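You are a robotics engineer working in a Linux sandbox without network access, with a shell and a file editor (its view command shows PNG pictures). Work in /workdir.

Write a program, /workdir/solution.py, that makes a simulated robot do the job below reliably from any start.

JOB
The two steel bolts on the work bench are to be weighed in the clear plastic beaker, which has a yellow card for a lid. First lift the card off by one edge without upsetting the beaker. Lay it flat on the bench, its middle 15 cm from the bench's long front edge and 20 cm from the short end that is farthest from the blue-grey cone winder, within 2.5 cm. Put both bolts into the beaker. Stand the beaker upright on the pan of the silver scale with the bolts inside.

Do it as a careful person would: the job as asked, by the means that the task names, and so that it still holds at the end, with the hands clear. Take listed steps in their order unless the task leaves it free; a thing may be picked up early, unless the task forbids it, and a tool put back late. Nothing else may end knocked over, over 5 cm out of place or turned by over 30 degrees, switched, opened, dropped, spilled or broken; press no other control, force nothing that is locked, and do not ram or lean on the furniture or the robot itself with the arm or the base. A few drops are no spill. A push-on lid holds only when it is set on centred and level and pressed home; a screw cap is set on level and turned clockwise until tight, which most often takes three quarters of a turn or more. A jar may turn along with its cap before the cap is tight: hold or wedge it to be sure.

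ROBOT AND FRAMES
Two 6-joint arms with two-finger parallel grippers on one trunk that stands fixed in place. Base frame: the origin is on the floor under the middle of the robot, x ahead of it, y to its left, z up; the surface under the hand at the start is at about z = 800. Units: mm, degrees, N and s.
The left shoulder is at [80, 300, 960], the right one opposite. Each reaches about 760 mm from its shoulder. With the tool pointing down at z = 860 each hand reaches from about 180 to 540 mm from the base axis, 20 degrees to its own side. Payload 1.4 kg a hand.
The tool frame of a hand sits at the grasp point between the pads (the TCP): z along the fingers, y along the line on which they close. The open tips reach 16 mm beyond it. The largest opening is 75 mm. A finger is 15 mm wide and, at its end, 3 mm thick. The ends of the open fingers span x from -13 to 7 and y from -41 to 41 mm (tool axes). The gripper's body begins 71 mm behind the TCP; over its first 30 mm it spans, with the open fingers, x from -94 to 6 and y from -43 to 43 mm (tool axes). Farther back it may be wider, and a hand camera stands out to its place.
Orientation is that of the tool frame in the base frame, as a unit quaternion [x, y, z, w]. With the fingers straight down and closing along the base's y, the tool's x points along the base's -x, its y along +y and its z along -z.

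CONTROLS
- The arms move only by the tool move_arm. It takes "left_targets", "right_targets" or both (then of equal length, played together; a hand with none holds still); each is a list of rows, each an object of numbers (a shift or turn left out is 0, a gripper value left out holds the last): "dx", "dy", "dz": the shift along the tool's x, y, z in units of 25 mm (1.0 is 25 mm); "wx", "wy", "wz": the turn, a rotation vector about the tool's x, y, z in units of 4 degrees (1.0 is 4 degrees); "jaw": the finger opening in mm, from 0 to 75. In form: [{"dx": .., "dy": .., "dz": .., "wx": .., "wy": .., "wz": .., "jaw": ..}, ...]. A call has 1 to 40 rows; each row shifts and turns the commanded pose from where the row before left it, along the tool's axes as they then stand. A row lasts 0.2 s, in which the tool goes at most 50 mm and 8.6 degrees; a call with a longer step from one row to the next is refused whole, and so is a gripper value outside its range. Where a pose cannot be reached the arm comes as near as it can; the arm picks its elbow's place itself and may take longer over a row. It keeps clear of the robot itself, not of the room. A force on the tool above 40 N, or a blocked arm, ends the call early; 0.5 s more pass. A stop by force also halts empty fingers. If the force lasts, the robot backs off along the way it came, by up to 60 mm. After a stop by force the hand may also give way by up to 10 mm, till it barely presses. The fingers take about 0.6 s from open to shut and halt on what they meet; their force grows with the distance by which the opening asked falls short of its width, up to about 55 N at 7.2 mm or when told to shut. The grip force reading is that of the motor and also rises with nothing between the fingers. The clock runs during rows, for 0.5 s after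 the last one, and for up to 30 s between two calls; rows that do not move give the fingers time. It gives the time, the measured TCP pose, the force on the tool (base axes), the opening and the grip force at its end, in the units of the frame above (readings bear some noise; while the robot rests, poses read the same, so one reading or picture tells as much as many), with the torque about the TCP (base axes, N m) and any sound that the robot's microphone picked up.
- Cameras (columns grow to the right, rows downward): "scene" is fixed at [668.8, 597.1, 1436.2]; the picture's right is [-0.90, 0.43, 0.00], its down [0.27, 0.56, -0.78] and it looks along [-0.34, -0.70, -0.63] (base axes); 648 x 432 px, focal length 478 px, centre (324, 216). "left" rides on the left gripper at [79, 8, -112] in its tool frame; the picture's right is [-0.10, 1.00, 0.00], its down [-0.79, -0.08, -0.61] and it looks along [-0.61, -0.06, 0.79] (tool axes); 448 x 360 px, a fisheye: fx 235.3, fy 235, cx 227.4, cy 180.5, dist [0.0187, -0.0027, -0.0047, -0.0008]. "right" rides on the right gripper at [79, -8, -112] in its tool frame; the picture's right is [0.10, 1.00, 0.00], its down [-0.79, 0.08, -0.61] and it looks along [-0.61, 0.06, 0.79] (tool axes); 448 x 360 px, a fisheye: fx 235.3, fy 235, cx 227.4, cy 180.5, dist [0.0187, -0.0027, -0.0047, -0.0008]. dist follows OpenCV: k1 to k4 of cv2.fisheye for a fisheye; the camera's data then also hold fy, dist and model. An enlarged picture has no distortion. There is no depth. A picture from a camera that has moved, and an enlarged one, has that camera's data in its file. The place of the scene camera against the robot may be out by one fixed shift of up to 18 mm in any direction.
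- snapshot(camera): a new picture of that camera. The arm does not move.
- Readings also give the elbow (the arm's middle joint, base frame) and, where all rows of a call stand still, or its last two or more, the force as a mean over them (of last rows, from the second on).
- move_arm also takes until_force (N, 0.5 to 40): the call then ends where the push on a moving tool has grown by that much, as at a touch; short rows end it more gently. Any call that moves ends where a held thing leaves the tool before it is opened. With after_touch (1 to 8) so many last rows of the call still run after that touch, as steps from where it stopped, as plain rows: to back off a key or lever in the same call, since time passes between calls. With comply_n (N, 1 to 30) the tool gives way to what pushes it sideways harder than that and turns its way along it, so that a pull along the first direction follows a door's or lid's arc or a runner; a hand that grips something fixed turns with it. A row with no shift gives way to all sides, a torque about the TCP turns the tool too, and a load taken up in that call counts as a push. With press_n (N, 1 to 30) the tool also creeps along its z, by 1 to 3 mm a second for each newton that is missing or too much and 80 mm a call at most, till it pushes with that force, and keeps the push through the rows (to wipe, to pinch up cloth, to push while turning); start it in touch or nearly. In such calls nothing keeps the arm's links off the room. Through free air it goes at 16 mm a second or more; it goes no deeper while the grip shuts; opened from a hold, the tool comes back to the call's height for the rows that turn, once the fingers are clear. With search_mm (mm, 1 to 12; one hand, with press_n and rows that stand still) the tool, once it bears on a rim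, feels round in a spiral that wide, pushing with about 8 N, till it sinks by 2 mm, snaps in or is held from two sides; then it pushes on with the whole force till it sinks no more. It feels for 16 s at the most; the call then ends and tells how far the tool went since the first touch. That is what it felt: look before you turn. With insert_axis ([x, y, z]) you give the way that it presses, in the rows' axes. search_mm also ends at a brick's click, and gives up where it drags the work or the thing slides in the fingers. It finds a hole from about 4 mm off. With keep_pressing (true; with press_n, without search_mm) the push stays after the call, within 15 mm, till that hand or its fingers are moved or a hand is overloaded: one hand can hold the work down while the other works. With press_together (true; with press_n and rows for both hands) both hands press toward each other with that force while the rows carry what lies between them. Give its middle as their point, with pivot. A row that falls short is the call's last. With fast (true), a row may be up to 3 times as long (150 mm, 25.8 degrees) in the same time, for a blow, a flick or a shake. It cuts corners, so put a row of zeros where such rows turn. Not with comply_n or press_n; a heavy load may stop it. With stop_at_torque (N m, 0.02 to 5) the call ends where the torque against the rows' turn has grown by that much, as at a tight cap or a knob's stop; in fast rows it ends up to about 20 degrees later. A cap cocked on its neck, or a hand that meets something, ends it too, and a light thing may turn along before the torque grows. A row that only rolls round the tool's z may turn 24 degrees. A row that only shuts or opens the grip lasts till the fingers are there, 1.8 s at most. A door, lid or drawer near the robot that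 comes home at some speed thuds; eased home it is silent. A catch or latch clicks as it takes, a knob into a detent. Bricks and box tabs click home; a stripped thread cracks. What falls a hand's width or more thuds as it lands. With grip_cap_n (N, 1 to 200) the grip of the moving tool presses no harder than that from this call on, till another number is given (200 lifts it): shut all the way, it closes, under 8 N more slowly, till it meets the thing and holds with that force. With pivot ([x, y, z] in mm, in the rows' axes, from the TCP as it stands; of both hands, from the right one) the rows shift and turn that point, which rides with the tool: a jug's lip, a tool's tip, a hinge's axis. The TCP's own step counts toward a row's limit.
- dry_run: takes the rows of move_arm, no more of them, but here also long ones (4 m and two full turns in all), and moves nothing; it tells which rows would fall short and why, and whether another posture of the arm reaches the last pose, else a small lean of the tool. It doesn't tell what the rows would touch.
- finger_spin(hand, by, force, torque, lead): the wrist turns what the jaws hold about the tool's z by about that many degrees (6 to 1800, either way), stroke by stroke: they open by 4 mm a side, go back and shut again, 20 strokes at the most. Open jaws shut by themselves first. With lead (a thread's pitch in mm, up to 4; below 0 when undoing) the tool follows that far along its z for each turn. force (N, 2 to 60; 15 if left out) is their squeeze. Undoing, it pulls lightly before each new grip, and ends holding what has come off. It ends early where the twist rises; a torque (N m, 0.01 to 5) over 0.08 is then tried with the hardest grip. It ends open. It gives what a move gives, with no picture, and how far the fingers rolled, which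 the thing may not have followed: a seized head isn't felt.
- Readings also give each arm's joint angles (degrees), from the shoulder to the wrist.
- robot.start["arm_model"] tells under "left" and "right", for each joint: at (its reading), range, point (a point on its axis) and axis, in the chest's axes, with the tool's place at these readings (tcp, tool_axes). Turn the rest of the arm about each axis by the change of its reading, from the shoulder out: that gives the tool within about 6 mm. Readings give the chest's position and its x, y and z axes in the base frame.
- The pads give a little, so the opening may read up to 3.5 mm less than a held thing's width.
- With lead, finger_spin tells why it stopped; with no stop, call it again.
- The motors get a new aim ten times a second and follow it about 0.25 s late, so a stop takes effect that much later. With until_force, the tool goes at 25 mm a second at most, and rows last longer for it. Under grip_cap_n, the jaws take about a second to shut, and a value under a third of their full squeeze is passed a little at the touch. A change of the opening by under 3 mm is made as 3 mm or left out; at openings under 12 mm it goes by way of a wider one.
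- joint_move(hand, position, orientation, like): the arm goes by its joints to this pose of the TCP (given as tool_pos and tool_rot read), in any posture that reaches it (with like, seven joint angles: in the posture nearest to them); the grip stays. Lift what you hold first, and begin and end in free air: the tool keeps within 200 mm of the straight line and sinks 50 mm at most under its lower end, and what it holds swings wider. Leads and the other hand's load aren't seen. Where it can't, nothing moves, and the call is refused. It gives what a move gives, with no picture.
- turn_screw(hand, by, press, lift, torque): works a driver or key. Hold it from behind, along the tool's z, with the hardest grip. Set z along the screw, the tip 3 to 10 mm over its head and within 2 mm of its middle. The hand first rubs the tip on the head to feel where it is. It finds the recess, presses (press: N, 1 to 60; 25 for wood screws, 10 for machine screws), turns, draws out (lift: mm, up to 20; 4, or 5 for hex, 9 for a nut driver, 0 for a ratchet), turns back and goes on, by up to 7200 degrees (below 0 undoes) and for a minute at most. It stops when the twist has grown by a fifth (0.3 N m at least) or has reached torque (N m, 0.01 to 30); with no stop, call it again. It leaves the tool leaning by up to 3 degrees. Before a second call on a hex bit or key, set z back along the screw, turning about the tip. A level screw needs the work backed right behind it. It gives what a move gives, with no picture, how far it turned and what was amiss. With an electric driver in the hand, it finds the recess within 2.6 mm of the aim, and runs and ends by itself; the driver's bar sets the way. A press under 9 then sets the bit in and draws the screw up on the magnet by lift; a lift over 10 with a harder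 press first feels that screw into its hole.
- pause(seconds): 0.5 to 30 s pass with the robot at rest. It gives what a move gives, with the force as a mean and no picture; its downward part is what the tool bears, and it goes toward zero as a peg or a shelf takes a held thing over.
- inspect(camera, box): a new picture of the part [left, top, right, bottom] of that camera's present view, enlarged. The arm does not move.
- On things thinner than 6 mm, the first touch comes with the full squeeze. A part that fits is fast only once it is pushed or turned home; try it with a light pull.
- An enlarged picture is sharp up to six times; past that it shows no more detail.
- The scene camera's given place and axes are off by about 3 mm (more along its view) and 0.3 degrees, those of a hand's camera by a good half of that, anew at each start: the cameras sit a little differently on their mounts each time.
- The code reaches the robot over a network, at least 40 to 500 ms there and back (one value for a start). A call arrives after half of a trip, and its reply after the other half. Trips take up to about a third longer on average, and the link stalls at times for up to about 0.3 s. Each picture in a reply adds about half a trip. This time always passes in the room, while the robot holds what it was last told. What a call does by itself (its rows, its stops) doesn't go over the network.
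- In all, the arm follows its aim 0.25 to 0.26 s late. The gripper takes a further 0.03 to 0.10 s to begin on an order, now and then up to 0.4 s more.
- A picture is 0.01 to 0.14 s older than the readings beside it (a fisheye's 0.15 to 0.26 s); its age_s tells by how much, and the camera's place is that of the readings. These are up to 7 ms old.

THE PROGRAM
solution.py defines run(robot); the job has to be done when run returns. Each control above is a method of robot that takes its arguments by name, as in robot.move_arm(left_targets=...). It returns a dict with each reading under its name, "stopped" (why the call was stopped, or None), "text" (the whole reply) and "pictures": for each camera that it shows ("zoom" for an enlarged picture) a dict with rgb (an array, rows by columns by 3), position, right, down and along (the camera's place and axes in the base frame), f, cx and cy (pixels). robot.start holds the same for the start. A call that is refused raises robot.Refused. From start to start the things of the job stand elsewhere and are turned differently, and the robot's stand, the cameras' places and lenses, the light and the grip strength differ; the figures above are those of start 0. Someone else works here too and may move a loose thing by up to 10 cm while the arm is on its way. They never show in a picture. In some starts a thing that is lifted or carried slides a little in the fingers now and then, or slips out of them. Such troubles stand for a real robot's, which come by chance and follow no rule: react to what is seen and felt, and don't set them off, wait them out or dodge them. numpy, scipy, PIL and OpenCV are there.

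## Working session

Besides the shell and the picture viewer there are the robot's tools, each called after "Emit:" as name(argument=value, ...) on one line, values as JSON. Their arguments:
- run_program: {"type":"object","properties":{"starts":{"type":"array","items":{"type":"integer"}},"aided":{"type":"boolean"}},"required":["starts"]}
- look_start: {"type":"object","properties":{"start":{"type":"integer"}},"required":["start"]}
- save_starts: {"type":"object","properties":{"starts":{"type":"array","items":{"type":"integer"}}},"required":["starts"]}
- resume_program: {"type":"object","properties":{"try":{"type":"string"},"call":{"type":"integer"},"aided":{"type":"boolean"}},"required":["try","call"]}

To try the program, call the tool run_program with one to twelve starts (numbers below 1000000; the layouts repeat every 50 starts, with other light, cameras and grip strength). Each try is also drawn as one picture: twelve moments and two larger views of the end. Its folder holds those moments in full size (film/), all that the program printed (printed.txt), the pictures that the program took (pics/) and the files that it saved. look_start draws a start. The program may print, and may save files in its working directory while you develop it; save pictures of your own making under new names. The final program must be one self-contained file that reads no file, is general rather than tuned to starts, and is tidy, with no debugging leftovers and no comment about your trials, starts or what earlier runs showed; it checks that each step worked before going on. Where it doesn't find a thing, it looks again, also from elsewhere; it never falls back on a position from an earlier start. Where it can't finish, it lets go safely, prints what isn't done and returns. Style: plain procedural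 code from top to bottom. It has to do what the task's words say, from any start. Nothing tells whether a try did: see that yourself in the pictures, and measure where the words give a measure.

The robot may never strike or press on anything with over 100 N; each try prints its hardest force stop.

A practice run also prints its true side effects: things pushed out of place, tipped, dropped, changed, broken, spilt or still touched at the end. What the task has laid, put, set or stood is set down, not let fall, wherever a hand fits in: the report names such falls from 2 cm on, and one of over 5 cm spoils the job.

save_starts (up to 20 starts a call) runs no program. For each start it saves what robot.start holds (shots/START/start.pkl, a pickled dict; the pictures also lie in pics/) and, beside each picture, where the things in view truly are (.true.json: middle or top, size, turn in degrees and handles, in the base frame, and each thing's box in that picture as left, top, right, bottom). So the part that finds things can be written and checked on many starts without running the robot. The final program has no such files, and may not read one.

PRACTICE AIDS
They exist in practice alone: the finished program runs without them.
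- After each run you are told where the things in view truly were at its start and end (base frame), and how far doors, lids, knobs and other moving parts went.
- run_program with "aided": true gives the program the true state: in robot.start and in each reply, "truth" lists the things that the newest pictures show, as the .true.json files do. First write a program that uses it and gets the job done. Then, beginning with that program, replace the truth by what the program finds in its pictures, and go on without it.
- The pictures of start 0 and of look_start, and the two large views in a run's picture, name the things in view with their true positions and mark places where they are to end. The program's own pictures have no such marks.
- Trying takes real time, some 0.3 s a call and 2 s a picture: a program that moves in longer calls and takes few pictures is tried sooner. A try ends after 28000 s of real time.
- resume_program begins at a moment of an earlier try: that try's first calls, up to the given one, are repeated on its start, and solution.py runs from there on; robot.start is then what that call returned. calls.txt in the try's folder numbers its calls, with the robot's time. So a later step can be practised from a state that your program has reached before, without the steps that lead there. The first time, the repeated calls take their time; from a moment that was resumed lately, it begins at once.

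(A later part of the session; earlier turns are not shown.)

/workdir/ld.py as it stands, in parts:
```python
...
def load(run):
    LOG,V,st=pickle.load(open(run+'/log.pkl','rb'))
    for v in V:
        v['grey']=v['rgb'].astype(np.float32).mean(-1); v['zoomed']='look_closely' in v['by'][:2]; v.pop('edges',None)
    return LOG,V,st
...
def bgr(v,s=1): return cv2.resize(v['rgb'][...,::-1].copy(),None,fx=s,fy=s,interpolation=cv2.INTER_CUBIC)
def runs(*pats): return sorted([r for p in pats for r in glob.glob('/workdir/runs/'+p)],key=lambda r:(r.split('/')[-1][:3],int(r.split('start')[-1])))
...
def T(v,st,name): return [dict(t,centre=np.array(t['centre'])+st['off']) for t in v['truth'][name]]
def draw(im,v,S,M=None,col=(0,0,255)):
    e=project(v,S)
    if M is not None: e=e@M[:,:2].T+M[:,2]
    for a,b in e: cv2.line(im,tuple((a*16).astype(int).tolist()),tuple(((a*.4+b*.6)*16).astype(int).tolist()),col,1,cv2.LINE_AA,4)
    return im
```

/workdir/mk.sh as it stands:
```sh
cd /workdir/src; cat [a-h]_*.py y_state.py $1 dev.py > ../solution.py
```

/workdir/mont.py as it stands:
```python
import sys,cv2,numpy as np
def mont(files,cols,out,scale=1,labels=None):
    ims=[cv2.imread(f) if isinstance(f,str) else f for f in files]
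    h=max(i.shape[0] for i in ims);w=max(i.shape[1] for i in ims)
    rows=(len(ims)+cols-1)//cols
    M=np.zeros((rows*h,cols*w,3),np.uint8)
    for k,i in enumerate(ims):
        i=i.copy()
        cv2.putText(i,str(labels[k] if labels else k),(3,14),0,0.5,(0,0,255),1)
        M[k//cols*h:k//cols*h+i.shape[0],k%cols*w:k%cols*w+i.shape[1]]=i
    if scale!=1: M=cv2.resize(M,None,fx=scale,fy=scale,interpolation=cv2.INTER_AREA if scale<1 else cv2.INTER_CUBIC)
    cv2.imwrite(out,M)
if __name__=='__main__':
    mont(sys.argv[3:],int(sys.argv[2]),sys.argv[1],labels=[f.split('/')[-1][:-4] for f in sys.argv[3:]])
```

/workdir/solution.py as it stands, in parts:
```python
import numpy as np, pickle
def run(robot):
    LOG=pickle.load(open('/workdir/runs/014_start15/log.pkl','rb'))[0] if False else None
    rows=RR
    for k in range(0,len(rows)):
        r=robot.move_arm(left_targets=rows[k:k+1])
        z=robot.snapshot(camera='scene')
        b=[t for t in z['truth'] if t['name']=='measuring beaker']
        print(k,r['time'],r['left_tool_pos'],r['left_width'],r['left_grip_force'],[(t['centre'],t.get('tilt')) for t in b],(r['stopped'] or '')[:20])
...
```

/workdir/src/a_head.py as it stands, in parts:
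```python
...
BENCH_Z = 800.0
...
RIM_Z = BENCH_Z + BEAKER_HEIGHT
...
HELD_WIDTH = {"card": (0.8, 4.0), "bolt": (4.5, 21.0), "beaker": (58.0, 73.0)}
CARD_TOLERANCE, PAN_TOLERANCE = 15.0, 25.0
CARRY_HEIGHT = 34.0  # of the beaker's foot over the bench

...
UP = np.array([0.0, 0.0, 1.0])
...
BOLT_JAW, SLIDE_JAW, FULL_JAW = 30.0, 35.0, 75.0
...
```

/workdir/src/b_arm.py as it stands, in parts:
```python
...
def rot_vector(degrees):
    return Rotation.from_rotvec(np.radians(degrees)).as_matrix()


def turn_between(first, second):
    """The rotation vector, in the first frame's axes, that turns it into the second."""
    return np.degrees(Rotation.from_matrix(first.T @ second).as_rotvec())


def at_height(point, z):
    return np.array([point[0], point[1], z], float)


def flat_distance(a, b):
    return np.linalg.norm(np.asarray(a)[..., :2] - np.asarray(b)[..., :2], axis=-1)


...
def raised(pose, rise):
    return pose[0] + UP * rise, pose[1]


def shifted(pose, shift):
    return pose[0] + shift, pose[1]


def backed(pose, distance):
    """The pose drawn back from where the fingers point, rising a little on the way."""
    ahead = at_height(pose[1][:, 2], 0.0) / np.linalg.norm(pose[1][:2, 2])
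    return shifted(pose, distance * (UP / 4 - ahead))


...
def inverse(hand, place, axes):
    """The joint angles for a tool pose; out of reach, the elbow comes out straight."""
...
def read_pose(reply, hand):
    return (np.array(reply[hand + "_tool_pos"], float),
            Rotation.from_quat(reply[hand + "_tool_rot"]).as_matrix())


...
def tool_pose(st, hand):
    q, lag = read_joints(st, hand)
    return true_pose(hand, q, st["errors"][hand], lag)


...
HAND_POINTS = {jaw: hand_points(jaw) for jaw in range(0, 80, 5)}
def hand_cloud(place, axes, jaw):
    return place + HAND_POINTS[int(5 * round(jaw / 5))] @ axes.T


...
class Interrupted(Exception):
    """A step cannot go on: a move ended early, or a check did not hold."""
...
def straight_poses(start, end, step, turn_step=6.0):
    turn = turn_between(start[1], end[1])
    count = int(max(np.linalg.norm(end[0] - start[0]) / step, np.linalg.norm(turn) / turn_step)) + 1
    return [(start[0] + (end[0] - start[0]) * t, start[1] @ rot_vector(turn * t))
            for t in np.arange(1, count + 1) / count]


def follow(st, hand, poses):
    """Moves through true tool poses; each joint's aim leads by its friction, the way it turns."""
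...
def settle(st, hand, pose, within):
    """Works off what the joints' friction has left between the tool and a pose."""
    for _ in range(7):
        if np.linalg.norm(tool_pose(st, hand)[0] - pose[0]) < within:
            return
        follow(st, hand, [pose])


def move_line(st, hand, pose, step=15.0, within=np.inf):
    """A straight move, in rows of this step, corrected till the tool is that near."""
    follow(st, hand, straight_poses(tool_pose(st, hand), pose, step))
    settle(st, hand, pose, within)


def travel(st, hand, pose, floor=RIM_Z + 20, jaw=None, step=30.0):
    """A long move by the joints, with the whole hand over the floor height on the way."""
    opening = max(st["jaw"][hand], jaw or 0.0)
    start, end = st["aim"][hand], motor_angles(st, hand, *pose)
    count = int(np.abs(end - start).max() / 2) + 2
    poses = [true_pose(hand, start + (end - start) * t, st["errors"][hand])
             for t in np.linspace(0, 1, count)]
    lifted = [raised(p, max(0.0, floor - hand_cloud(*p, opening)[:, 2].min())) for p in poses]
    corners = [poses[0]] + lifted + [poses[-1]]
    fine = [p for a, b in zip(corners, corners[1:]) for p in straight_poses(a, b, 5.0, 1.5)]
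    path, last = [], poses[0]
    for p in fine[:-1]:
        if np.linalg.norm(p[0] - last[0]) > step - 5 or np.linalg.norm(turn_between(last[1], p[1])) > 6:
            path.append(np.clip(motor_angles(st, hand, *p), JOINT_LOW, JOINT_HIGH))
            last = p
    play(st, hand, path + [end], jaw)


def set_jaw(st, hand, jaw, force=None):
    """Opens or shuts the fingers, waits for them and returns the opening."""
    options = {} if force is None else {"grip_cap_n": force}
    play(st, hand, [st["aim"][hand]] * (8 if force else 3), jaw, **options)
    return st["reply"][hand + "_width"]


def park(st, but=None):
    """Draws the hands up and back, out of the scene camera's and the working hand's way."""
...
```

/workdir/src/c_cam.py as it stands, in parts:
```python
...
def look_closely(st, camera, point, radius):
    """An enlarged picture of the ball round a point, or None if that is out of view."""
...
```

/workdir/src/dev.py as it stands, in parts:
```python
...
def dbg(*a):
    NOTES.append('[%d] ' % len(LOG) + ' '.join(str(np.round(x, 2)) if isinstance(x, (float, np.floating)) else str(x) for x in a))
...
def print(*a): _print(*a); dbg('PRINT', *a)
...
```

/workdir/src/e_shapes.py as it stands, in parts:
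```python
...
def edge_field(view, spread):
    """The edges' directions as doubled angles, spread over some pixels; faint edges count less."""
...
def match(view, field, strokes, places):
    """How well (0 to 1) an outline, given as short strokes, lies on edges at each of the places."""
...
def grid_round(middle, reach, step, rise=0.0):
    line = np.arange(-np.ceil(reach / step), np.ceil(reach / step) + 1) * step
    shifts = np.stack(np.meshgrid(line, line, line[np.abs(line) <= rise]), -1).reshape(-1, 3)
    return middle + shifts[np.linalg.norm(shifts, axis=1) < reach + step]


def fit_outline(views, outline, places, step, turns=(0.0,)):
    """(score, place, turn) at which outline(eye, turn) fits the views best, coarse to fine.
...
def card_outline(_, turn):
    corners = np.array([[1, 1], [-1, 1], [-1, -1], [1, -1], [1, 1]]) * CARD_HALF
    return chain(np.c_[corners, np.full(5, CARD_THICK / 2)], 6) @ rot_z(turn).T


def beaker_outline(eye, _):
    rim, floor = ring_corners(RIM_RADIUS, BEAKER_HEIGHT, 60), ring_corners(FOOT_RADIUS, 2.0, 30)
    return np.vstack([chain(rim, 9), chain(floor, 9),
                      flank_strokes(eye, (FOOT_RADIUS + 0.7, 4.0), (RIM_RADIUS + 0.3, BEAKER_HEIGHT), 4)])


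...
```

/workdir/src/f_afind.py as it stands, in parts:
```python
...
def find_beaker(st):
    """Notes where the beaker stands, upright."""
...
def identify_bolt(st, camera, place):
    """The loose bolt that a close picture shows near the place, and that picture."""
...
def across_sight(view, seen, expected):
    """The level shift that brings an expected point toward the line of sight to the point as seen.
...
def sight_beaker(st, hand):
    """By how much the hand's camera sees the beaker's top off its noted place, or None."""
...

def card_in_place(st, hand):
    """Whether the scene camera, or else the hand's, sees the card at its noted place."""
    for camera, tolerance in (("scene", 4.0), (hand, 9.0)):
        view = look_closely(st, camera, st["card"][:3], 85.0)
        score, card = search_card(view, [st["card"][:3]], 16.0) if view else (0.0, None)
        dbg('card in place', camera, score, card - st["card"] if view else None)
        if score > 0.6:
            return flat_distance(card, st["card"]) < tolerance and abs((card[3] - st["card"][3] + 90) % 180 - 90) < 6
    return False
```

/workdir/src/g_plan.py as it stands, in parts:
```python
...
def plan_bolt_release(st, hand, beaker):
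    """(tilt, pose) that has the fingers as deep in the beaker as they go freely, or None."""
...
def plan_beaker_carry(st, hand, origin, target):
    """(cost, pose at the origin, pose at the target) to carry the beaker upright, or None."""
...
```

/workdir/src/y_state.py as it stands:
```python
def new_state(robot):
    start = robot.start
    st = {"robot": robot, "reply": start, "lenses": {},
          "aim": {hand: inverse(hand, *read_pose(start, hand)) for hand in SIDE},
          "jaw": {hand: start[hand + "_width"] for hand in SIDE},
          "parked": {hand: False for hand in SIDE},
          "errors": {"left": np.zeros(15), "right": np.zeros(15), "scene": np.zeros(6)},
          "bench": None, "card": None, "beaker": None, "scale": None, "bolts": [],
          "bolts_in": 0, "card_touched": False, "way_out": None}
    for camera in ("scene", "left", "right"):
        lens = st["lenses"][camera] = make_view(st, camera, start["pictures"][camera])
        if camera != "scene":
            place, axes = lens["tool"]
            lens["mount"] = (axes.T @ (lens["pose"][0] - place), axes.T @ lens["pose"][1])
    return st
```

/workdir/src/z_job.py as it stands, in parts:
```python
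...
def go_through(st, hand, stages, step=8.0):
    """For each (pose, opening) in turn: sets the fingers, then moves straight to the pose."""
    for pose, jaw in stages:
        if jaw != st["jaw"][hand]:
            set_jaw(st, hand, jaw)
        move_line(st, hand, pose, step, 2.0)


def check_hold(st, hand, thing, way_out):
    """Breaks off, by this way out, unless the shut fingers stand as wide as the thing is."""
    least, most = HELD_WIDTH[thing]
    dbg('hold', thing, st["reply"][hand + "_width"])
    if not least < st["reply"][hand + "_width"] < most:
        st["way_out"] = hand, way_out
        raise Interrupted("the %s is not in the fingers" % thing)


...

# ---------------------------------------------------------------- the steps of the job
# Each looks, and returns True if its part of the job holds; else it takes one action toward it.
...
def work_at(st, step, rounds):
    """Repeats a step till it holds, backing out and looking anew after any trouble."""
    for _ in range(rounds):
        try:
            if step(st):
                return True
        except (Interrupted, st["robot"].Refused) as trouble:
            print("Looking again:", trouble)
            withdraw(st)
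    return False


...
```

```bash
cd /workdir; cat > i2.py <<'E'
from ld import *
ims=[]
for run in runs('009_*','010_start[15]','012_*'):
    LOG,V,st=load(run); o=run[-7:]
    H=[v for v in V if v['camera']!='scene' and 60<v['jaw']<70]
    for v in H[-4:]:
        b=T(v,st,'measuring beaker')[0]['centre']-UP*42.6
        s,p,_=fit_outline([v],beaker_outline,grid_round(b,9,3.0,24),3.0)
        sight=p-v['pose'][0]; sight/=np.linalg.norm(sight); d=p-b
        o+=' | %.2f %s %.1f'%(s,d.round().astype(int),(d-sight*(d@sight))[2])
        if len(ims)<8: ims.append(draw(bgr(v),v,p+beaker_outline(v['pose'][0]-p,0)))
    print(o)
mont(ims,4,'v/a.png',0.8)
E
python3 i2.py
python3 - <<'E'
import re,glob,numpy as np
for run in sorted(glob.glob('/workdir/runs/014*')):
    t=open(run+'/notes.txt').read()
    g=lambda pat:[np.array(m.split(),float)[:2].round().astype(int).tolist() for m in re.findall(pat,t)]
    print(run[-7:],'card',g(r'find card scene \S+ \[(.*?)\]')[2:3],'bolts',sorted(set(map(tuple,g(r'identify scene \[(.*?)\] (?:0\.[5-9])')))),'beaker',g(r'find beaker scene 0.[5-9]\S* \[(.*?)\]')[:6])
E
```

```text
_start0 | 0.48 [ 10 -10  -3] 4.9 | 0.43 [ 11 -10 -16] -1.6 | 0.47 [ 3  1 -2] -0.0 | 0.51 [ 0  2 -1] -1.2
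_start2 | 0.46 [ 5 -2 -2] 1.9 | 0.44 [11 -8 -1] 6.0 | 0.46 [-1  4  0] -0.6 | 0.43 [ 1  1 -2] -1.0
_start1 | 0.38 [ 2 -5 -2] 1.6 | 0.39 [ 2 -5 -1] 1.8 | 0.45 [-5  1  1] -2.1 | 0.43 [-9  2  1] -4.0
_start5 | 0.41 [ 5 -7 -2] 2.8 | 0.42 [ 6 -5 -4] 1.7 | 0.41 [ 0 -1 -1] -0.1 | 0.44 [-4  2 -2] -2.8
_start3 | 0.43 [ 4 -8 -3] 2.0 | 0.38 [ 5 -7 -1] 3.9 | 0.48 [-3 -1 -3] -2.9 | 0.50 [-6  1 -3] -4.7
_start4 | 0.48 [ 10 -10  -2] 5.1 | 0.42 [ 7 -8  0] 5.1 | 0.53 [ 5  1 -4] -0.4 | 0.49 [ 1  0 -3] -1.2
_start6 | 0.54 [10 -4 -3] 3.4 | 0.45 [ 8 -2 -1] 3.7 | 0.52 [1 0 0] 0.2 | 0.49 [-2 -1 -1] -1.0
_start7 | 0.48 [10 -8 -3] 3.9 | 0.44 [ 8 -6 -2] 3.4 | 0.47 [1 0 0] 0.2 | 0.48 [ 2 -1 -2] -0.1
_start8 | 0.43 [ 0 -2  0] 0.3 | 0.34 [10 -2  0] 4.7 | 0.44 [0 0 1] 0.7 | 0.44 [ 1 -1 -2] -0.8
_start9 | 0.47 [ 5 -3 -2] 1.4 | 0.42 [-1  0  2] 0.7 | 0.46 [-1  1 -2] -1.7 | 0.48 [-3  1 -3] -3.4
start10 | 0.45 [ 4 -3 -1] 1.7 | 0.44 [ 6 -5 -8] -0.8 | 0.50 [-1  0 -1] -0.9 | 0.48 [-2  0 -2] -1.8
start11 | 0.50 [ 3 -8  0] 4.1 | 0.49 [ 5 -8  1] 5.1 | 0.51 [-1  1 -1] -0.8 | 0.50 [-1 -1  0] -0.4
start13 card [[542, -11]] bolts [(395, -87), (556, -167)] beaker [[543, -16], [546, -17], [552, -9], [551, -8], [562, 203]]
start14 card [[444, -7]] bolts [(397, -134), (397, -133), (450, -69)] beaker [[445, -8], [446, -7], [445, -8], [445, -8], [564, 144]]
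start15 card [[475, -57]] bolts [(350, -86), (371, -144)] beaker [[477, -56], [477, -54], [476, -54], [476, -54]]
start16 card [[465, -67]] bolts [(400, -117), (510, -158)] beaker [[455, -84], [457, -83], [460, -82], [460, -82], [562, 147]]
start17 card [[632, 28]] bolts [(343, 12), (344, 12), (442, -93), (442, -92)] beaker [[632, 28], [445, 7], [408, -47], [409, -46], [410, -46], [410, -46]]
start18 card [[570, 73]] bolts [(292, -168), (310, -57)] beaker [[572, 73], [572, 72], [571, 71], [571, 71], [452, 253]]
start19 card [[461, -4]] bolts [(348, 32), (434, 77)] beaker [[462, -2], [463, -1], [464, -2], [463, -2], [513, 199]]
start20 card [[462, 10]] bolts [(309, 128), (488, -82), (488, -81)] beaker [[464, 11], [466, 10], [463, 11], [462, 12], [517, 199]]
start21 card [[678, -64]] bolts [(359, -48), (359, -47), (486, -34)] beaker [[679, -63], [398, 14], [397, 15], [395, 13], [395, 14], [566, 151]]
start22 card [[644, -62]] bolts [(379, 16), (433, -24)] beaker [[645, -60], [343, -90], [348, -93], [350, -94], [350, -94], [506, 154]]
```

View /workdir/v/a.png

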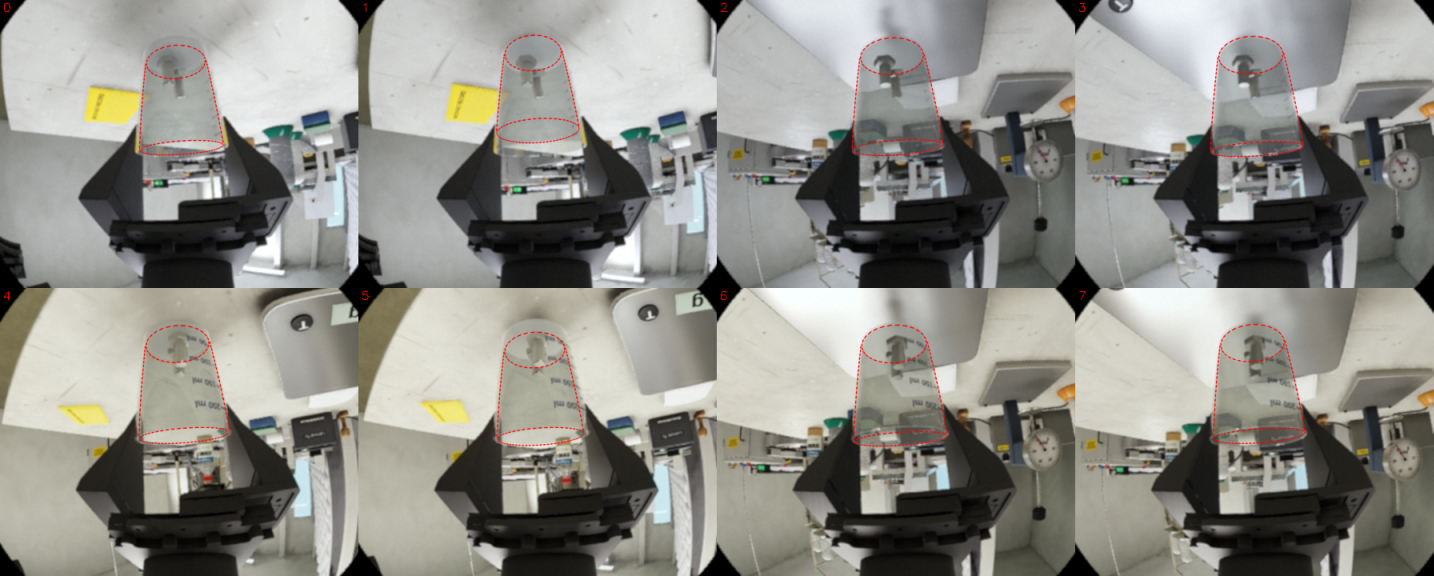

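```bash
cd /workdir; cat > i3.py <<'E'
from ld import *
for run in runs('013*','014_*'):
    LOG,V,st=load(run)
    k=[i for i,l in enumerate(LOG) if l[1].get('grip_cap_n')==10][-1]
    F=[f for f in st['follow'] if f[0]>k and f[1]>1][:4]
    kb=[i for i,l in enumerate(LOG) if l[1].get('grip_cap_n')==20][1:]
    B=[[f for f in st['follow'] if f[0]>q][0] for q in kb]
    print(run[-7:],'bolt lifts',[b[3].round().astype(int).tolist() for b in B],'beaker',[f[3].round().astype(int).tolist() for f in F])
LOG,V,st=load('runs/014_start14')
# aim - q per joint along the beaker carry
for run in runs('014_start1[45]'):
    LOG,V,st=load(run); aim={}
    k=[i for i,l in enumerate(LOG) if l[1].get('grip_cap_n')==10][-1]
    import pickle
    hand='left'; P=None
    for i,(n,a,r) in enumerate(LOG[:k+8]):
        if P is None:
            P=pickle.load(open('shots/%s/start.pkl'%run.split('start')[-1],'rb')); P=read_pose(P,hand)
        for row in a.get('left_targets',[]):
            P=(P[0]+P[1]@np.array([row['dx'],row['dy'],row['dz']])*25,P[1]@rot_vector(np.array([row['wx'],row['wy'],row['wz']])*4))
        if i>=k-3 and 'left_targets' in a:
            q=inverse(hand,*read_pose(r,hand)); print(i,len(a['left_targets']),q,np.round((inverse(hand,*P)-q)*100).astype(int),P[0]-read_pose(r,hand)[0])
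E
python3 i3.py
```

```text
_start0 bolt lifts [[0, -2, -3], [-1, 2, -3]] beaker [[-3, 2, -9], [-6, 3, -6], [-2, 0, 0], [-1, 0, -1]]
start12 bolt lifts [[-2, -1, -4], [-1, -2, -3]] beaker [[-3, 3, -9], [-4, 0, -8], [-3, 1, 0], [0, 0, -2]]
start13 bolt lifts [[0, 3, -3], [-3, 1, -4]] beaker [[-4, 2, -9], [-4, 1, -7], [-2, 0, 1], [-1, 1, 0]]
start14 bolt lifts [[-1, 0, -1], [-1, -2, -1]] beaker [[-4, 3, -7], [-4, 2, -5], [-3, 2, -2], [0, 0, -1]]
start15 bolt lifts [[0, -3, -1], [-2, -1, 0]] beaker [[-2, 4, -7], [0, 0, 0], [0, 1, 1], [-1, 1, -2]]
start16 bolt lifts [[-1, -1, -1], [-2, 0, -3]] beaker [[-3, 3, -8], [-4, 0, -2], [-3, 1, -1], [-1, 1, -1]]
start17 bolt lifts [[0, 2, -3], [0, -1, -3]] beaker [[-3, 1, -8], [-2, 2, -2], [-3, 0, -2], [2, -1, 0]]
start18 bolt lifts [[0, 2, -3], [0, 1, -5]] beaker [[-3, 2, -10], [-3, -1, -5], [0, -1, -2], [1, 0, -1]]
start19 bolt lifts [[0, 3, -2], [-1, 2, -3]] beaker [[-2, 3, -8], [-3, 1, -5], [-1, 0, -1], [0, 1, -1]]
start20 bolt lifts [[-1, 1, -1], [-2, 0, -2]] beaker [[-4, 1, -6], [-4, 0, -7], [-2, 0, -2], [0, 0, 1]]
start21 bolt lifts [[-1, -1, -4], [0, -3, -2]] beaker [[-3, 2, -5], [-4, 1, -4], [-2, 1, -1], [-1, -1, -1]]
start22 bolt lifts [[0, 1, 0], [-1, 1, -2]] beaker [[-3, 4, -7], [-6, 1, -6], [-4, 1, -3], [0, 1, 0]]
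152 1 [-40.1  20.7 110.5   4.7  -1.5  -2.1] [-29  62 -51  12   2 -19] [-0.4 -3.  -2. ]
153 4 [-40.3  25.4 105.6   4.6  -1.5  -2.2] [ -13   73 -102   96    8    7] [ 0.1 -1.8 -1.9]
154 1 [-40.1  25.4 105.6   4.6  -1.5  -2.3] [  -4   78 -109  117   16   37] [ 0.2 -0.9 -2.4]
155 8 [-40.1  25.7 104.8   5.5  -1.5  -2. ] [  5  47 -36  24  15  13] [ 0.4 -0.2 -2.2]
156 5 [-39.9  22.9 101.3  13.   -1.5  -2. ] [  12 -100  -80  -24   18    9] [ 4.7 -3.2 14. ]
157 1 [-39.9  22.8 100.8  13.1  -1.4  -1.9] [  18 -110  -45  -92   14   -2] [ 5.5 -3.1 14.3]
158 14 [-17.4  29.3  91.5  15.8  -0.9  -1. ] [  12   63 -112   17   -1  -48] [ 4.3 -0.6  1.4]
159 1 [-17.4  29.7  90.8  16.4  -0.9  -1.5] [  3  28 -48 -57 -13 -31] [ 4.  -0.9  2. ]
160 1 [-17.7  29.6  90.7  16.4  -1.2  -1.7] [   9  -37  -29 -103    1  -13] [ 5.3 -1.   7.7]
161 1 [-17.4  29.7  92.   14.6  -0.7  -1.7] [  6  16  16 -78 -21  12] [ 2.1  0.6 -0.7]
162 3 [-17.5  30.5  93.1  13.   -1.   -1.5] [  -3   55   24 -100  -21   18] [ 1.8 -0.1 -4. ]
186 4 [-41.6  35.   90.1   9.4  -0.5   0.8] [  20   94 -121  104   -4  -11] [ 2.2  0.6 -3.2]
187 1 [-41.6  35.5  89.2  10.2  -0.5   0.6] [ 26  64 -49  28   0   3] [ 2.1  1.4 -3.3]
188 1 [-41.6  35.4  89.3  10.2  -0.5   0.7] [ 23  24 -51  10   2  15] [2.9 0.4 0.9]
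189 8 [-41.5  35.5  89.   10.4  -0.5   0.7] [ 16  12 -29 -15  -5  15] [2.5 0.1 1.1]
190 5 [-41.5  33.4  85.2  17.3  -0.5   0.8] [   3 -100  -78  -16  -12   14] [ 4.1 -2.7 14.8]
191 1 [-41.7  33.4  84.7  17.4  -0.4   0.8] [  -4 -118  -45  -82  -20    9] [ 4.4 -3.6 16. ]
192 1 [-41.7  33.4  84.6  17.4  -0.4   1. ] [ -15 -126   -8 -100  -32  -12] [ 3.  -3.5 14.7]
193 14 [-22.4  18.6 106.7   9.3  -0.2   0.8] [ 394 -197  161  -14    9   42] [ 5.5 32.9  5.5]
194 23 [-41.8  33.2  84.5  17.1  -0.6   0.6] [ 336 -161  226  -63  -22   51] [15.8 29.9  1.2]
195 5 [-41.8  35.4  88.8  10.7  -0.7   0.6] [ 337 -142  308 -157   -3   68] [14.5 30.4 -3.3]
196 3 [-41.8  35.4  89.3  10.3  -0.6   0.8] [ 339 -144  264 -119  -15   48] [15.5 30.1 -1.1]
```

```bash
cd /workdir; cat > i4.py <<'E'
from ld import *
for run in runs('009_*','010_start[15]','012_*'):
    LOG,V,st=load(run); o=run[-7:]
    K=[k for k,v in enumerate(V) if v['camera']!='scene' and 60<v['jaw']<70 and V[k+1]['camera']=='scene' and V[k+1]['zoomed']]
    for k in K:
        v,z=V[k],V[k+1]; p,a=v['tool']; ah=at_height(a[:,2],0)/np.linalg.norm(a[:2,2])
        e=p+a@FINGER_END-9*ah-UP*61.3; b=T(z,st,'measuring beaker')[0]['centre']-UP*42.6
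        o+=' || true-exp %s'%(b-e).round().astype(int)
        for views in ([v],[z],[v,z]):
            places=np.vstack([grid_round(e+UP*h,3,3.0) for h in range(-27,10,3)])
            s,q,_=fit_outline(views,beaker_outline,places,3.0)
            o+=' | %.2f %s'%(s,(q-e).round().astype(int))
    print(o)
E
python3 i4.py
```

```text
_start0 || true-exp [ 0  0 -1] | 0.39 [ 8 -9 -1] | 0.37 [ -5 -10 -17] | 0.31 [ 0  0 10]
_start2 || true-exp [-1  1  0] | 0.48 [-2  2 -1] | 0.57 [ 2 -1  4] | 0.52 [ 0  2 -1] || true-exp [-1  0  0] | 0.43 [0 1 2] | 0.56 [ 3 -4  5] | 0.45 [ 1 -1  1]
_start1 || true-exp [ 0  0 -1] | 0.41 [ 2 -1 -6] | 0.69 [ 2 -2  4] | 0.48 [ 1  0 -1] || true-exp [1 2 1] | 0.39 [ 3 -3  0] | 0.61 [5 0 7] | 0.44 [1 0 0]
_start5 || true-exp [-1  0 -1] | 0.39 [ 4 -3  1] | 0.37 [ -5  -5 -14] | 0.29 [0 1 1] || true-exp [ 0  1 -2] | 0.42 [ 5 -4 -6] | 0.35 [-4 -4 -8] | 0.32 [ 0  1 -4]
_start3 || true-exp [ 0  0 -1] | 0.38 [ 3 -5 -2] | 0.42 [ 8  8 12] | 0.32 [-1  1  0]
_start4 || true-exp [-1 -1 -2] | 0.42 [ 6 -9 -2] | 0.40 [ 1 -1 -4] | 0.37 [ 1 -1  0]
_start6 || true-exp [0 0 0] | 0.45 [ 9 -2 -1] | 0.68 [ 1  0 -1] | 0.53 [ 2 -1  2]
_start7 || true-exp [0 0 0] | 0.44 [ 8 -5 -2] | 0.51 [ 1 -1  0] | 0.44 [ 1 -1  0]
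_start8 || true-exp [-1 -2 -1] | 0.34 [10 -4 -1] | 0.45 [3 0 1] | 0.37 [ 1 -2 -2]
_start9 || true-exp [ 0  1 -1] | 0.42 [-1  1  1] | 0.39 [3 3 0] | 0.35 [-1  2  1]
start10 || true-exp [-1  1  0] | 0.44 [ 5 -4 -7] | 0.26 [ -3   9 -17] | 0.26 [0 1 2]
start11 || true-exp [ 0  0 -1] | 0.48 [-4  2  1] | 0.58 [9 2 8] | 0.45 [ 2 -1 -1] || true-exp [-1  1 -1] | 0.49 [ 4 -6  0] | 0.54 [8 5 7] | 0.40 [1 3 1]
```

```bash
cd /workdir; cat > i4.py <<'E'
from ld import *
H=np.arange(-8,27.)
for run in runs('009_*','010_start[15]','012_*'):
    LOG,V,st=load(run); o=run[-7:]
    K=[k for k,v in enumerate(V) if v['camera']!='scene' and 60<v['jaw']<70 and V[k+1]['camera']=='scene' and V[k+1]['zoomed']]
    for k in K:
        v,z=V[k],V[k+1]; p,a=v['tool']; ah=at_height(a[:,2],0)/np.linalg.norm(a[:2,2])
        e=p+a@FINGER_END-9*ah-UP*61.3
        S=[]
        for w in (v,z):
            eye=w['pose'][0]-e
            S.append(match(w,edge_field(w,1.2*w['f']/np.linalg.norm(eye)),beaker_outline(eye,0),e-UP*H[:,None]))
        o+=' ||'
        for s in S+[(S[0]+S[1])/2]:
            o+=' %3d %.2f/%.2f'%(H[s.argmax()],s.max(),s[H>=10].max())
    print(o)
E
python3 i4.py
```

```text
_start0 ||  -2 0.26/0.18   6 0.25/0.24   6 0.23/0.21
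_start2 ||   1 0.36/0.27   0 0.44/0.26   1 0.40/0.26 ||  -2 0.35/0.22   0 0.41/0.23  -1 0.37/0.21
_start1 ||   1 0.28/0.20   3 0.44/0.33   2 0.36/0.26 ||  -1 0.26/0.13   2 0.38/0.21   0 0.31/0.17
_start5 ||  -1 0.28/0.10   5 0.23/0.18  -1 0.22/0.14 ||   4 0.27/0.11   3 0.23/0.11   4 0.25/0.11
_start3 ||   1 0.28/0.17   1 0.21/0.16   1 0.25/0.16
_start4 ||   0 0.30/0.13   2 0.25/0.16   0 0.27/0.14
_start6 ||  -1 0.32/0.11   2 0.48/0.32   0 0.37/0.22
_start7 ||   0 0.32/0.12   2 0.37/0.26   0 0.34/0.18
_start8 ||  -1 0.25/0.14   2 0.31/0.18   1 0.27/0.16
_start9 ||   0 0.35/0.26   3 0.25/0.18   0 0.28/0.22
start10 ||  -1 0.28/0.18   2 0.13/0.12   2 0.20/0.15
start11 ||   0 0.36/0.18   3 0.35/0.22   1 0.34/0.20 ||  -2 0.36/0.11  -1 0.22/0.13  -1 0.28/0.12
```

```bash
cd /workdir; head -22 runs/014_start16/notes.txt | cut -c1-200; python3 - <<'E'
from ld import *
LOG,V,st=load('runs/014_start16')
for i in range(44,72):
    n,a,r=LOG[i]
    if n=='move_arm': print(i+1,len(a.get('right_targets',[])),r['time'],r['right_tool_pos'],r['right_width'],r['right_ft_force'])
E
ls runs/014_start16/film
```

```text
[6] find card scene 1.0 [467.7 -55.7 885.3 172.9]
[32] find card scene 1.0 [467.5 -55.8 885.3 173.2]
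[32] calib 0.09 [183, 91] [465.3 -67.3 886.1 173.5] [ 340.8 -451.6   -0.2] [ 0.1 -0.2 -0.   2.9 -0.8  3.2  0.2  1.5 -1.4 -0.4  0.3 -0.7  0.2  0.1  0.2] [-0.1 -0.   1.2  1.3 -1.9 -1.6 -0.2 -1.2 -0.5  2
[34] find scale scene 0.81 [542.8 148.  818. ] -0.31
[38] find card scene 1.0 [464.8 -66.6 885.3 173.2]
[38] card off goal [-26.6 185.4  85.3]
[42] identify scene [721.9 433.  800. ] 0.28 0.44
[44] identify scene [ 509.8 -158.3  800. ] 0.76 0.4
[46] identify scene [710.7 451.1 800. ] 0.25 0.39
[48] identify scene [706.1 499.6 800. ] 0.33 0.37
[50] identify scene [ 399.5 -116.7  800. ] 0.66 0.34
[53] card in place scene 1.0 [ 0.  -0.2  0.   0. ]
[58] hold card 1.6
[59] hold card 1.6
[60] hold card 1.6
[61] hold card 1.6
[62] hold card 1.6
[76] find card scene 1.0 [ 495.4 -259.8  800.    65.6]
[76] card off goal [ 4.  -7.8  0. ]
[78] find beaker scene 0.75 [454.6 -83.5 800. ]
[82] identify scene [ 510.  -158.4  800. ] 0.76 0.41
[84] identify scene [ 399.7 -116.7  800. ] 0.69 0.36
51 23 66.2 [359.2, -51.0, 982.2] 47.0 [1.0, 0.2, 2.3]
54 5 69.0 [355.3, -52.2, 906.1] 47.0 [-1.3, -1.8, 4.3]
55 1 69.8 [357.0, -49.5, 908.2] 47.0 [-0.5, -2.4, 3.2]
56 6 71.7 [401.2, -57.1, 910.0] 47.0 [-4.2, -1.4, 4.9]
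57 1 72.5 [400.0, -55.3, 908.3] 47.0 [-0.4, -3.0, 3.3]
58 8 76.6 [400.2, -55.2, 908.3] 1.6 [0.1, -0.5, 0.4]
59 4 78.0 [399.4, -55.2, 932.8] 1.6 [2.0, 0.8, -1.9]
60 4 79.3 [398.5, -57.6, 978.6] 1.6 [-1.2, -2.9, -0.6]
61 21 84.2 [463.5, -305.9, 944.3] 1.6 [-3.3, 4.8, -0.1]
62 6 85.9 [464.1, -309.5, 862.3] 1.6 [-2.9, 3.1, 2.5]
63 3 87.1 [465.2, -309.8, 837.8] 1.6 [-3.4, 4.8, 2.9]
64 3 88.7 [465.4, -309.0, 838.1] 11.6 [-1.0, 1.0, -0.7]
65 2 89.6 [465.3, -308.8, 828.7] 11.6 [2.8, -2.2, -3.1]
66 3 90.8 [465.2, -309.1, 828.0] 27.5 [4.2, -3.1, -2.3]
67 2 91.8 [466.8, -303.5, 827.6] 27.5 [-1.6, -0.3, -0.5]
68 1 92.5 [468.0, -304.1, 828.2] 27.5 [0.8, -1.2, -2.3]
69 1 93.3 [469.2, -306.9, 827.6] 27.5 [-4.3, 2.8, 1.4]
70 1 94.1 [468.6, -307.8, 824.4] 27.5 [-1.6, 1.4, 1.2]
71 5 95.6 [452.7, -339.0, 822.7] 27.5 [-3.1, 3.8, 0.8]
72 11 98.4 [265.8, -340.2, 976.3] 27.5 [3.7, 0.1, 0.3]
00_0s.png
01_13s.png
02_39s.png
03_50s.png
04_66s.png
05_84s.png
06_104s.png
07_123s.png
08_137s.png
09_163s.png
10_201s.png
11_211s.png
```

```bash
cd /workdir; cat > rp.py <<'E'
# python3 rp.py RUN FIRST LAST [chunk] : solution.py replays the moves of calls FIRST+1..LAST in chunks, printing truth
import pickle,sys
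run,a,b=sys.argv[1],int(sys.argv[2]),int(sys.argv[3]); ch=int(sys.argv[4]) if len(sys.argv)>4 else 40
LOG=pickle.load(open('/workdir/runs/%s/log.pkl'%run,'rb'))[0]
C=[]
for i in range(a,b):
    n,k,r=LOG[i]
    if n=='move_arm':
        key=[x for x in k if 'targets' in x][0]
        for j in range(0,len(k[key]),ch): C.append((i+1,key,dict(k,**{key:k[key][j:j+ch]})))
open('/workdir/solution.py','w').write('C='+repr(C)+'''
def run(robot):
    for i,key,k in C:
        r=robot.move_arm(**k); h=key[:-8]
        z=robot.snapshot(camera='scene')
        print(i,[int(x) for x in r[h+'_tool_pos']],r[h+'_width'],' '.join('%s %s/%s/%d'%(t['name'].split()[-1],[int(x) for x in t['centre']],t.get('tilt'),t['yaw']) for t in z['truth'] if t['name'].split()[-1] in ('card','beaker')))
''')
E
python3 rp.py 014_start16 55 63 11
```

```text
(no output)
```

Emit:
resume_program(try="014_start16", call=55, aided=true)

```text
start 16: the program ran to its end; ended at 89 s after 18 calls; force stops 0; side effects: record card is still touched; record card doesn't lie flat; picture: runs/017_start16/film.png
truly, at the start (base frame, mm): batch record card middle [463.0, -67.0, 886.0], turned -6.0 degrees; work bench top top [570.0, 300.0, 800.0], turned -90.0 degrees; steel bolt middle [398.0, -116.0, 813.0], turned -79.0 degrees; measuring beaker middle [463.0, -67.0, 843.0], turned -6.0 degrees; steel bolt middle [508.0, -157.0, 813.0], turned -134.0 degrees; bench scale pan top [558.0, 150.0, 818.0], turned -90.0 degrees; bench scale middle [540.0, 150.0, 809.0], turned -90.0 degrees; bench scale tare button middle [454.0, 95.0, 819.0], slid to -0.0 (shut 0.0, open 2.0); thickness gauge needle middle [726.0, 347.0, 935.0], turned to 298.8 degrees (shut -5.0, open 305.0);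 quilt swatch middle [710.0, 160.0, 808.0]; gauge plunger middle [760.0, 350.0, 983.0], slid to 49.8 (shut 0.0, open 50.0); nearly empty cone middle [710.0, 540.0, 884.0], turned 50.0 degrees; quilt swatch middle [470.0, 700.0, 811.0]
truly, at the end (base frame, mm): batch record card middle [495.0, -262.0, 829.0], turned 66.0 degrees; work bench top top [570.0, 300.0, 800.0], turned -90.0 degrees; steel bolt middle [398.0, -116.0, 813.0], turned -79.0 degrees; measuring beaker middle [451.0, -81.0, 843.0], turned -21.0 degrees; steel bolt middle [508.0, -157.0, 813.0], turned -134.0 degrees; bench scale pan top [558.0, 150.0, 818.0], turned -90.0 degrees; bench scale tare button middle [454.0, 95.0, 819.0], slid to -0.0 (shut 0.0, open 2.0); bench scale middle [540.0, 150.0, 809.0], turned -90.0 degrees; quilt swatch middle [470.0, 700.0, 811.0]
truly, parts that move: bench scale tare button slides from 0 (shut) to 2 (open) mm: -0 at the start, -0 to -0 on the way, -0 at the end; thickness gauge needle turns from -5 (shut) to 305 (open) degrees: 298.8 at the start, 298.8 to 298.8 on the way, 298.8 at the end; gauge plunger slides from 0 (shut) to 50 (open) mm: 49.8 at the start, 49.8 to 49.8 on the way, 49.8 at the end; print button slides from 0 (shut) to 5 (open) mm: -0 at the start, -0 to -0 on the way, -0 at the end
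56 [401, -56, 910] 47.0 card [463, -67, 886]/0/-6 beaker [463, -67, 843]/0/-6
57 [400, -55, 908] 47.0 card [463, -67, 886]/0/-6 beaker [463, -67, 843]/0/-6
58 [400, -55, 908] 1.6 card [464, -67, 890]/6/-6 beaker [463, -67, 843]/0/-6
59 [399, -55, 933] 1.6 card [463, -66, 915]/6/-6 beaker [463, -67, 843]/0/-6
60 [398, -56, 977] 1.6 card [461, -67, 959]/6/-6 beaker [463, -67, 843]/0/-6
61 [483, -132, 931] 1.6 card [516, -123, 883]/57/22 beaker [452, -81, 843]/0/-20
61 [462, -305, 944] 1.6 card [490, -259, 934]/17/66 beaker [451, -81, 843]/0/-21
62 [464, -308, 860] 1.6 card [493, -261, 850]/17/66 beaker [451, -81, 843]/0/-21
63 [466, -308, 838] 1.6 card [495, -262, 829]/17/66 beaker [451, -81, 843]/0/-21
```

```bash
cd /workdir; python3 - <<'E'
p='src/b_arm.py'; s=open(p).read()
s=s.replace('''    """A long move by the joints, with the whole hand over the floor height on the way."""
    opening = max(st["jaw"][hand], jaw or 0.0)
''','''    """A long move by the joints, with the hand and a held card over the floor height on the way."""
    points = HAND_POINTS[int(5 * round(max(st["jaw"][hand], jaw or 0.0) / 5))]
    points = np.vstack([points, st["card_corners"]]) if st["jaw"][hand] == 0 else points
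''')
s=s.replace('''floor - hand_cloud(*p, opening)[:, 2].min())) for p in poses]''','''floor - p[0][2] - (points @ p[1][2]).min())) for p in poses]''')
open(p,'w').write(s)

p='src/y_state.py'; s=open(p).read()
s=s.replace('"card_touched": False, "way_out": None}','"card_touched": False, "card_corners": np.zeros((0, 3)), "way_out": None}')
open(p,'w').write(s)

p='src/f_afind.py'; s=open(p).read()
s=s.replace('''def card_in_place''','''def beaker_slide(st, hand, expected):
    """How far the hand's camera sees the held beaker hang below its expected place."""
    view = look_closely(st, hand, expected + UP * 35, 62.0)
    eye, slides = view["pose"][0] - expected, np.arange(-6.0, 32.0)
    field = edge_field(view, 1.2 * view["f"] / np.linalg.norm(eye))
    scores = match(view, field, beaker_outline(eye, 0.0), expected - UP * slides[:, None])
    dbg('beaker slide', slides[scores.argmax()], scores.max(), scores[slides > 10].max())
    return max(0.0, slides[scores.argmax()])


def card_in_place''')
open(p,'w').write(s)

p='src/z_job.py'; s=open(p).read()
a=s.index('def check_hold'); b=s.index('# ---------------------------------------------------------------- the steps')
s=s[:a]+'''def note_way_out(st, hand, back_out=(), put_back=()):
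    """Notes the stages that get an empty hand out from here, and those that put its load back."""
    st["way_out"] = hand, back_out, put_back


def withdraw(st):
    """After an action broke off: puts back what the hand still holds, and backs out."""
    hand, stages, put_back = st["way_out"]
    st["way_out"], st["reply"] = None, st["robot"].pause(seconds=1.5)
    if put_back and st["jaw"][hand] == 0 and st["reply"][hand + "_width"] > HELD_WIDTH["card"][0]:
        travel(st, hand, put_back[0][0], RIM_Z + 30, step=15.0)
        stages = put_back
    st["card_corners"] = np.zeros((0, 3))
    go_through(st, hand, stages)


def check_hold(st, hand, thing):
    """Breaks off unless the shut fingers stand as wide as the thing is."""
    least, most = HELD_WIDTH[thing]
    dbg('hold', thing, st["reply"][hand + "_width"])
    if not least < st["reply"][hand + "_width"] < most:
        raise Interrupted("the %s is not in the fingers" % thing)


def carry_card(st, hand, picking, jaw, laying):
    """Pinches the card by an edge, lifts it off the beaker and lays it down."""
    before, on, lifted = picking
    back_out = [(before, jaw), (raised(before, 70), jaw)]
    put_back = [(raised(lifted, 45), 0), (on, 0)] + back_out
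    park(st, but=hand)
    travel(st, hand, raised(before, 70), RIM_Z + 15, jaw)
    if not card_in_place(st, hand):
        raise Interrupted("the card is no longer where it was")
    note_way_out(st, hand, back_out)
    st["card_touched"] = True
    move_line(st, hand, before, within=2.0)
    move_line(st, hand, on, 8.0, 1.5)
    set_jaw(st, hand, 0, 20)
    check_hold(st, hand, "card")
    move_line(st, hand, lifted, 6.0)
    check_hold(st, hand, "card")
    note_way_out(st, hand, put_back=put_back)
    corners = st["card"][:3] + card_outline(None, st["card"][3])[:, 0]
    st["card_corners"] = (corners - on[0]) @ on[1]
    move_line(st, hand, raised(lifted, 45), 12.0)
    check_hold(st, hand, "card")
    travel(st, hand, raised(laying[0][0], 80), step=20.0)
    check_hold(st, hand, "card")
    move_line(st, hand, laying[0][0], within=2.0)
    check_hold(st, hand, "card")
    st["card_corners"] = np.zeros((0, 3))
    note_way_out(st, hand, laying[-1:])
    go_through(st, hand, laying[1:])
    st["way_out"] = None


def slide_card(st, hand, poses):
    """Sets both fingertips on the card where it lies, and slides it along the bench."""
    park(st, but=hand)
    travel(st, hand, raised(poses[0], 90), jaw=SLIDE_JAW)
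    if not card_in_place(st, hand):
        raise Interrupted("the card is no longer where it was")
    move_line(st, hand, raised(poses[0], 8), within=2.0)
    move_line(st, hand, raised(poses[0], -SLIDE_PRESS), 3.0)
    dbg('press', st["reply"][hand + "_ft_force"], tool_pose(st, hand)[0] - poses[0][0])
    follow(st, hand, [raised(pose, -SLIDE_PRESS) for a, b in zip(poses, poses[1:])
                      for pose in straight_poses(a, b, 6.0)])
    dbg('slid', st["reply"][hand + "_ft_force"], tool_pose(st, hand)[0] - poses[-1][0])
    move_line(st, hand, raised(tool_pose(st, hand), 30), 6.0)


def pick_bolt(st, hand, bolt, grasp):
    """Takes a bolt by its shank and lifts it higher than the beaker."""
    park(st, but=hand)
    travel(st, hand, raised(grasp, 85), RIM_Z + 15, BOLT_JAW)
    move_line(st, hand, raised(grasp, 35), within=2.0)
    seen, view = identify_bolt(st, hand, bolt["place"])
    if seen is None or flat_distance(seen["place"], bolt["place"]) > 10:
        raise Interrupted("the bolt is no longer where it was")
    shift = across_sight(view, seen["place"] + UP * 12, bolt["place"] + UP * 12)
    dbg('bolt shift', seen["place"] - bolt["place"], shift, seen["axis"])
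    grasp = shifted(grasp, shift)
    back_out = [(raised(grasp, 85), BOLT_JAW)]
    note_way_out(st, hand, back_out)
    move_line(st, hand, grasp, 8.0, 1.2)
    set_jaw(st, hand, 0, 20)
    check_hold(st, hand, "bolt")
    note_way_out(st, hand, put_back=[(raised(grasp, 105), 0), (grasp, 0)] + back_out)
    move_line(st, hand, raised(grasp, 105))
    check_hold(st, hand, "bolt")


def aim_into_beaker(st, hand):
    """Brings the held bolt over the beaker's mouth; returns the pose to let it go in."""
    for _ in range(3):
        release = plan_bolt_release(st, hand, st["beaker"])
        if release is None:
            break
        over = raised(release[1], 82)
        park(st, but=hand)
        travel(st, hand, over, RIM_Z + 30)
        settle(st, hand, over, 1.5)
        check_hold(st, hand, "bolt")
        shift = sight_beaker(st, hand)
        if shift is not None:
            return shifted(release[1], shift)
        find_beaker(st)
    raise Interrupted("this hand cannot bring the bolt over the beaker")


def put_bolt_in(st, hand):
    """Lowers the held bolt into the beaker and lets it go."""
    inside = aim_into_beaker(st, hand)
    move_line(st, hand, raised(inside, 65), 8.0, 1.5)
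    check_hold(st, hand, "bolt")
    move_line(st, hand, raised(inside, 15), 8.0, 1.5)
    move_line(st, hand, raised(inside, 8 * st["bolts_in"]), 5.0, 1.2)
    set_jaw(st, hand, round(st["reply"][hand + "_width"] + 7))
    st["bolts_in"], st["way_out"] = st["bolts_in"] + 1, None
    move_line(st, hand, raised(inside, 82), 10.0)


def carry_beaker(st, hand, target):
    """Takes the beaker from the side and stands it at the target."""
    origin = st["beaker"]
    _, grip, landing = plan_beaker_carry(st, hand, origin, target)
    park(st, but=hand)
    travel(st, hand, raised(backed(grip, 45), 35), RIM_Z + 12, FULL_JAW)
    move_line(st, hand, backed(grip, 45), within=1.5)
    shift = sight_beaker(st, hand)
    if shift is None or np.linalg.norm(shift) > 10:
        raise Interrupted("the beaker is no longer where it was")
    grip, origin = shifted(grip, shift), origin + shift
    back_out = [(backed(grip, 45), FULL_JAW)]
    note_way_out(st, hand, back_out)
    move_line(st, hand, backed(grip, 22), 8.0, 1.0)
    move_line(st, hand, grip, 6.0, 1.5)
    set_jaw(st, hand, 0, 12)
    check_hold(st, hand, "beaker")
    note_way_out(st, hand, put_back=[(raised(grip, CARRY_Z - origin[2]), 0), (grip, 0)] + back_out)
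    move_line(st, hand, raised(grip, CARRY_Z - origin[2]), 6.0, 5.0)
    check_hold(st, hand, "beaker")
    slide = beaker_slide(st, hand, origin + tool_pose(st, hand)[0] - grip[0])
    if slide > 7:
        note_way_out(st, hand, [(raised(grip, slide - 2), 0), (raised(backed(grip, 45), slide), FULL_JAW)])
        raise Interrupted("the beaker slid in the fingers")
    move_line(st, hand, raised(landing, CARRY_Z - target[2] + slide), 9.0, 6.0)
    check_hold(st, hand, "beaker")
    note_way_out(st, hand, [(backed(landing, 45), FULL_JAW)])
    st["beaker"] = target
    move_line(st, hand, raised(landing, 8), 6.0)
    move_line(st, hand, raised(landing, -1), 3.0, 2.0)
    go_through(st, hand, [(backed(landing, 45), FULL_JAW)], 6.0)
    st["way_out"] = None


'''+s[b:]
s=s.replace('''        try:
            if step(st):
                return True
        except (Interrupted, st["robot"].Refused) as trouble:
            print("Looking again:", trouble)
            withdraw(st)
''','''        try:
            if st["way_out"]:
                withdraw(st)
            if step(st):
                return True
        except (Interrupted, st["robot"].Refused) as trouble:
            print("Looking again:", trouble)
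''')
open(p,'w').write(s)
p='src/a_head.py'; s=open(p).read()
s=s.replace("CARRY_HEIGHT = 34.0  # of the beaker's foot over the bench","CARRY_Z = BENCH_Z + 40.0  # of the beaker's foot\nSLIDE_PRESS = 12.0  # how far below the card the soft arm is aimed to press on it")
open(p,'w').write(s)
E
cat > src/inj.py <<'E'
# ---- injected faults (dev only)
DONE=set()
_travel=travel
def drop(st,hand):
    w=st['reply'][hand+'_width']; dbg('INJECT drop')
    set_jaw(st,hand,min(75,w+6)); st['robot'].pause(seconds=0.5); set_jaw(st,hand,0,20)
    raise Interrupted('injected')
def travel(st,hand,pose,*a,**k):
    import inspect; by=inspect.stack(0)[1].function
    rs=np.random.RandomState(int(abs(st['card'][0])*10) if st['card'] is not None else 0)
    if st['jaw'][hand]==0 and by in INJECT and by not in DONE:
        DONE.add(by); t=INJECT[by]; t=rs.uniform(*t); a0=tool_pose(st,hand)
        _travel(st,hand,(a0[0]+(pose[0]-a0[0])*t,a0[1]@rot_vector(turn_between(a0[1],pose[1])*t)),*a,**k); drop(st,hand)
    return _travel(st,hand,pose,*a,**k)
E
sh mk.sh z_job.py; (echo "INJECT={'carry_card':(0.45,0.8),'aim_into_beaker':(0.0,0.3)}"; cat src/inj.py) >> solution.py; python3 -c "import solution"
```

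```text
(no output)
```

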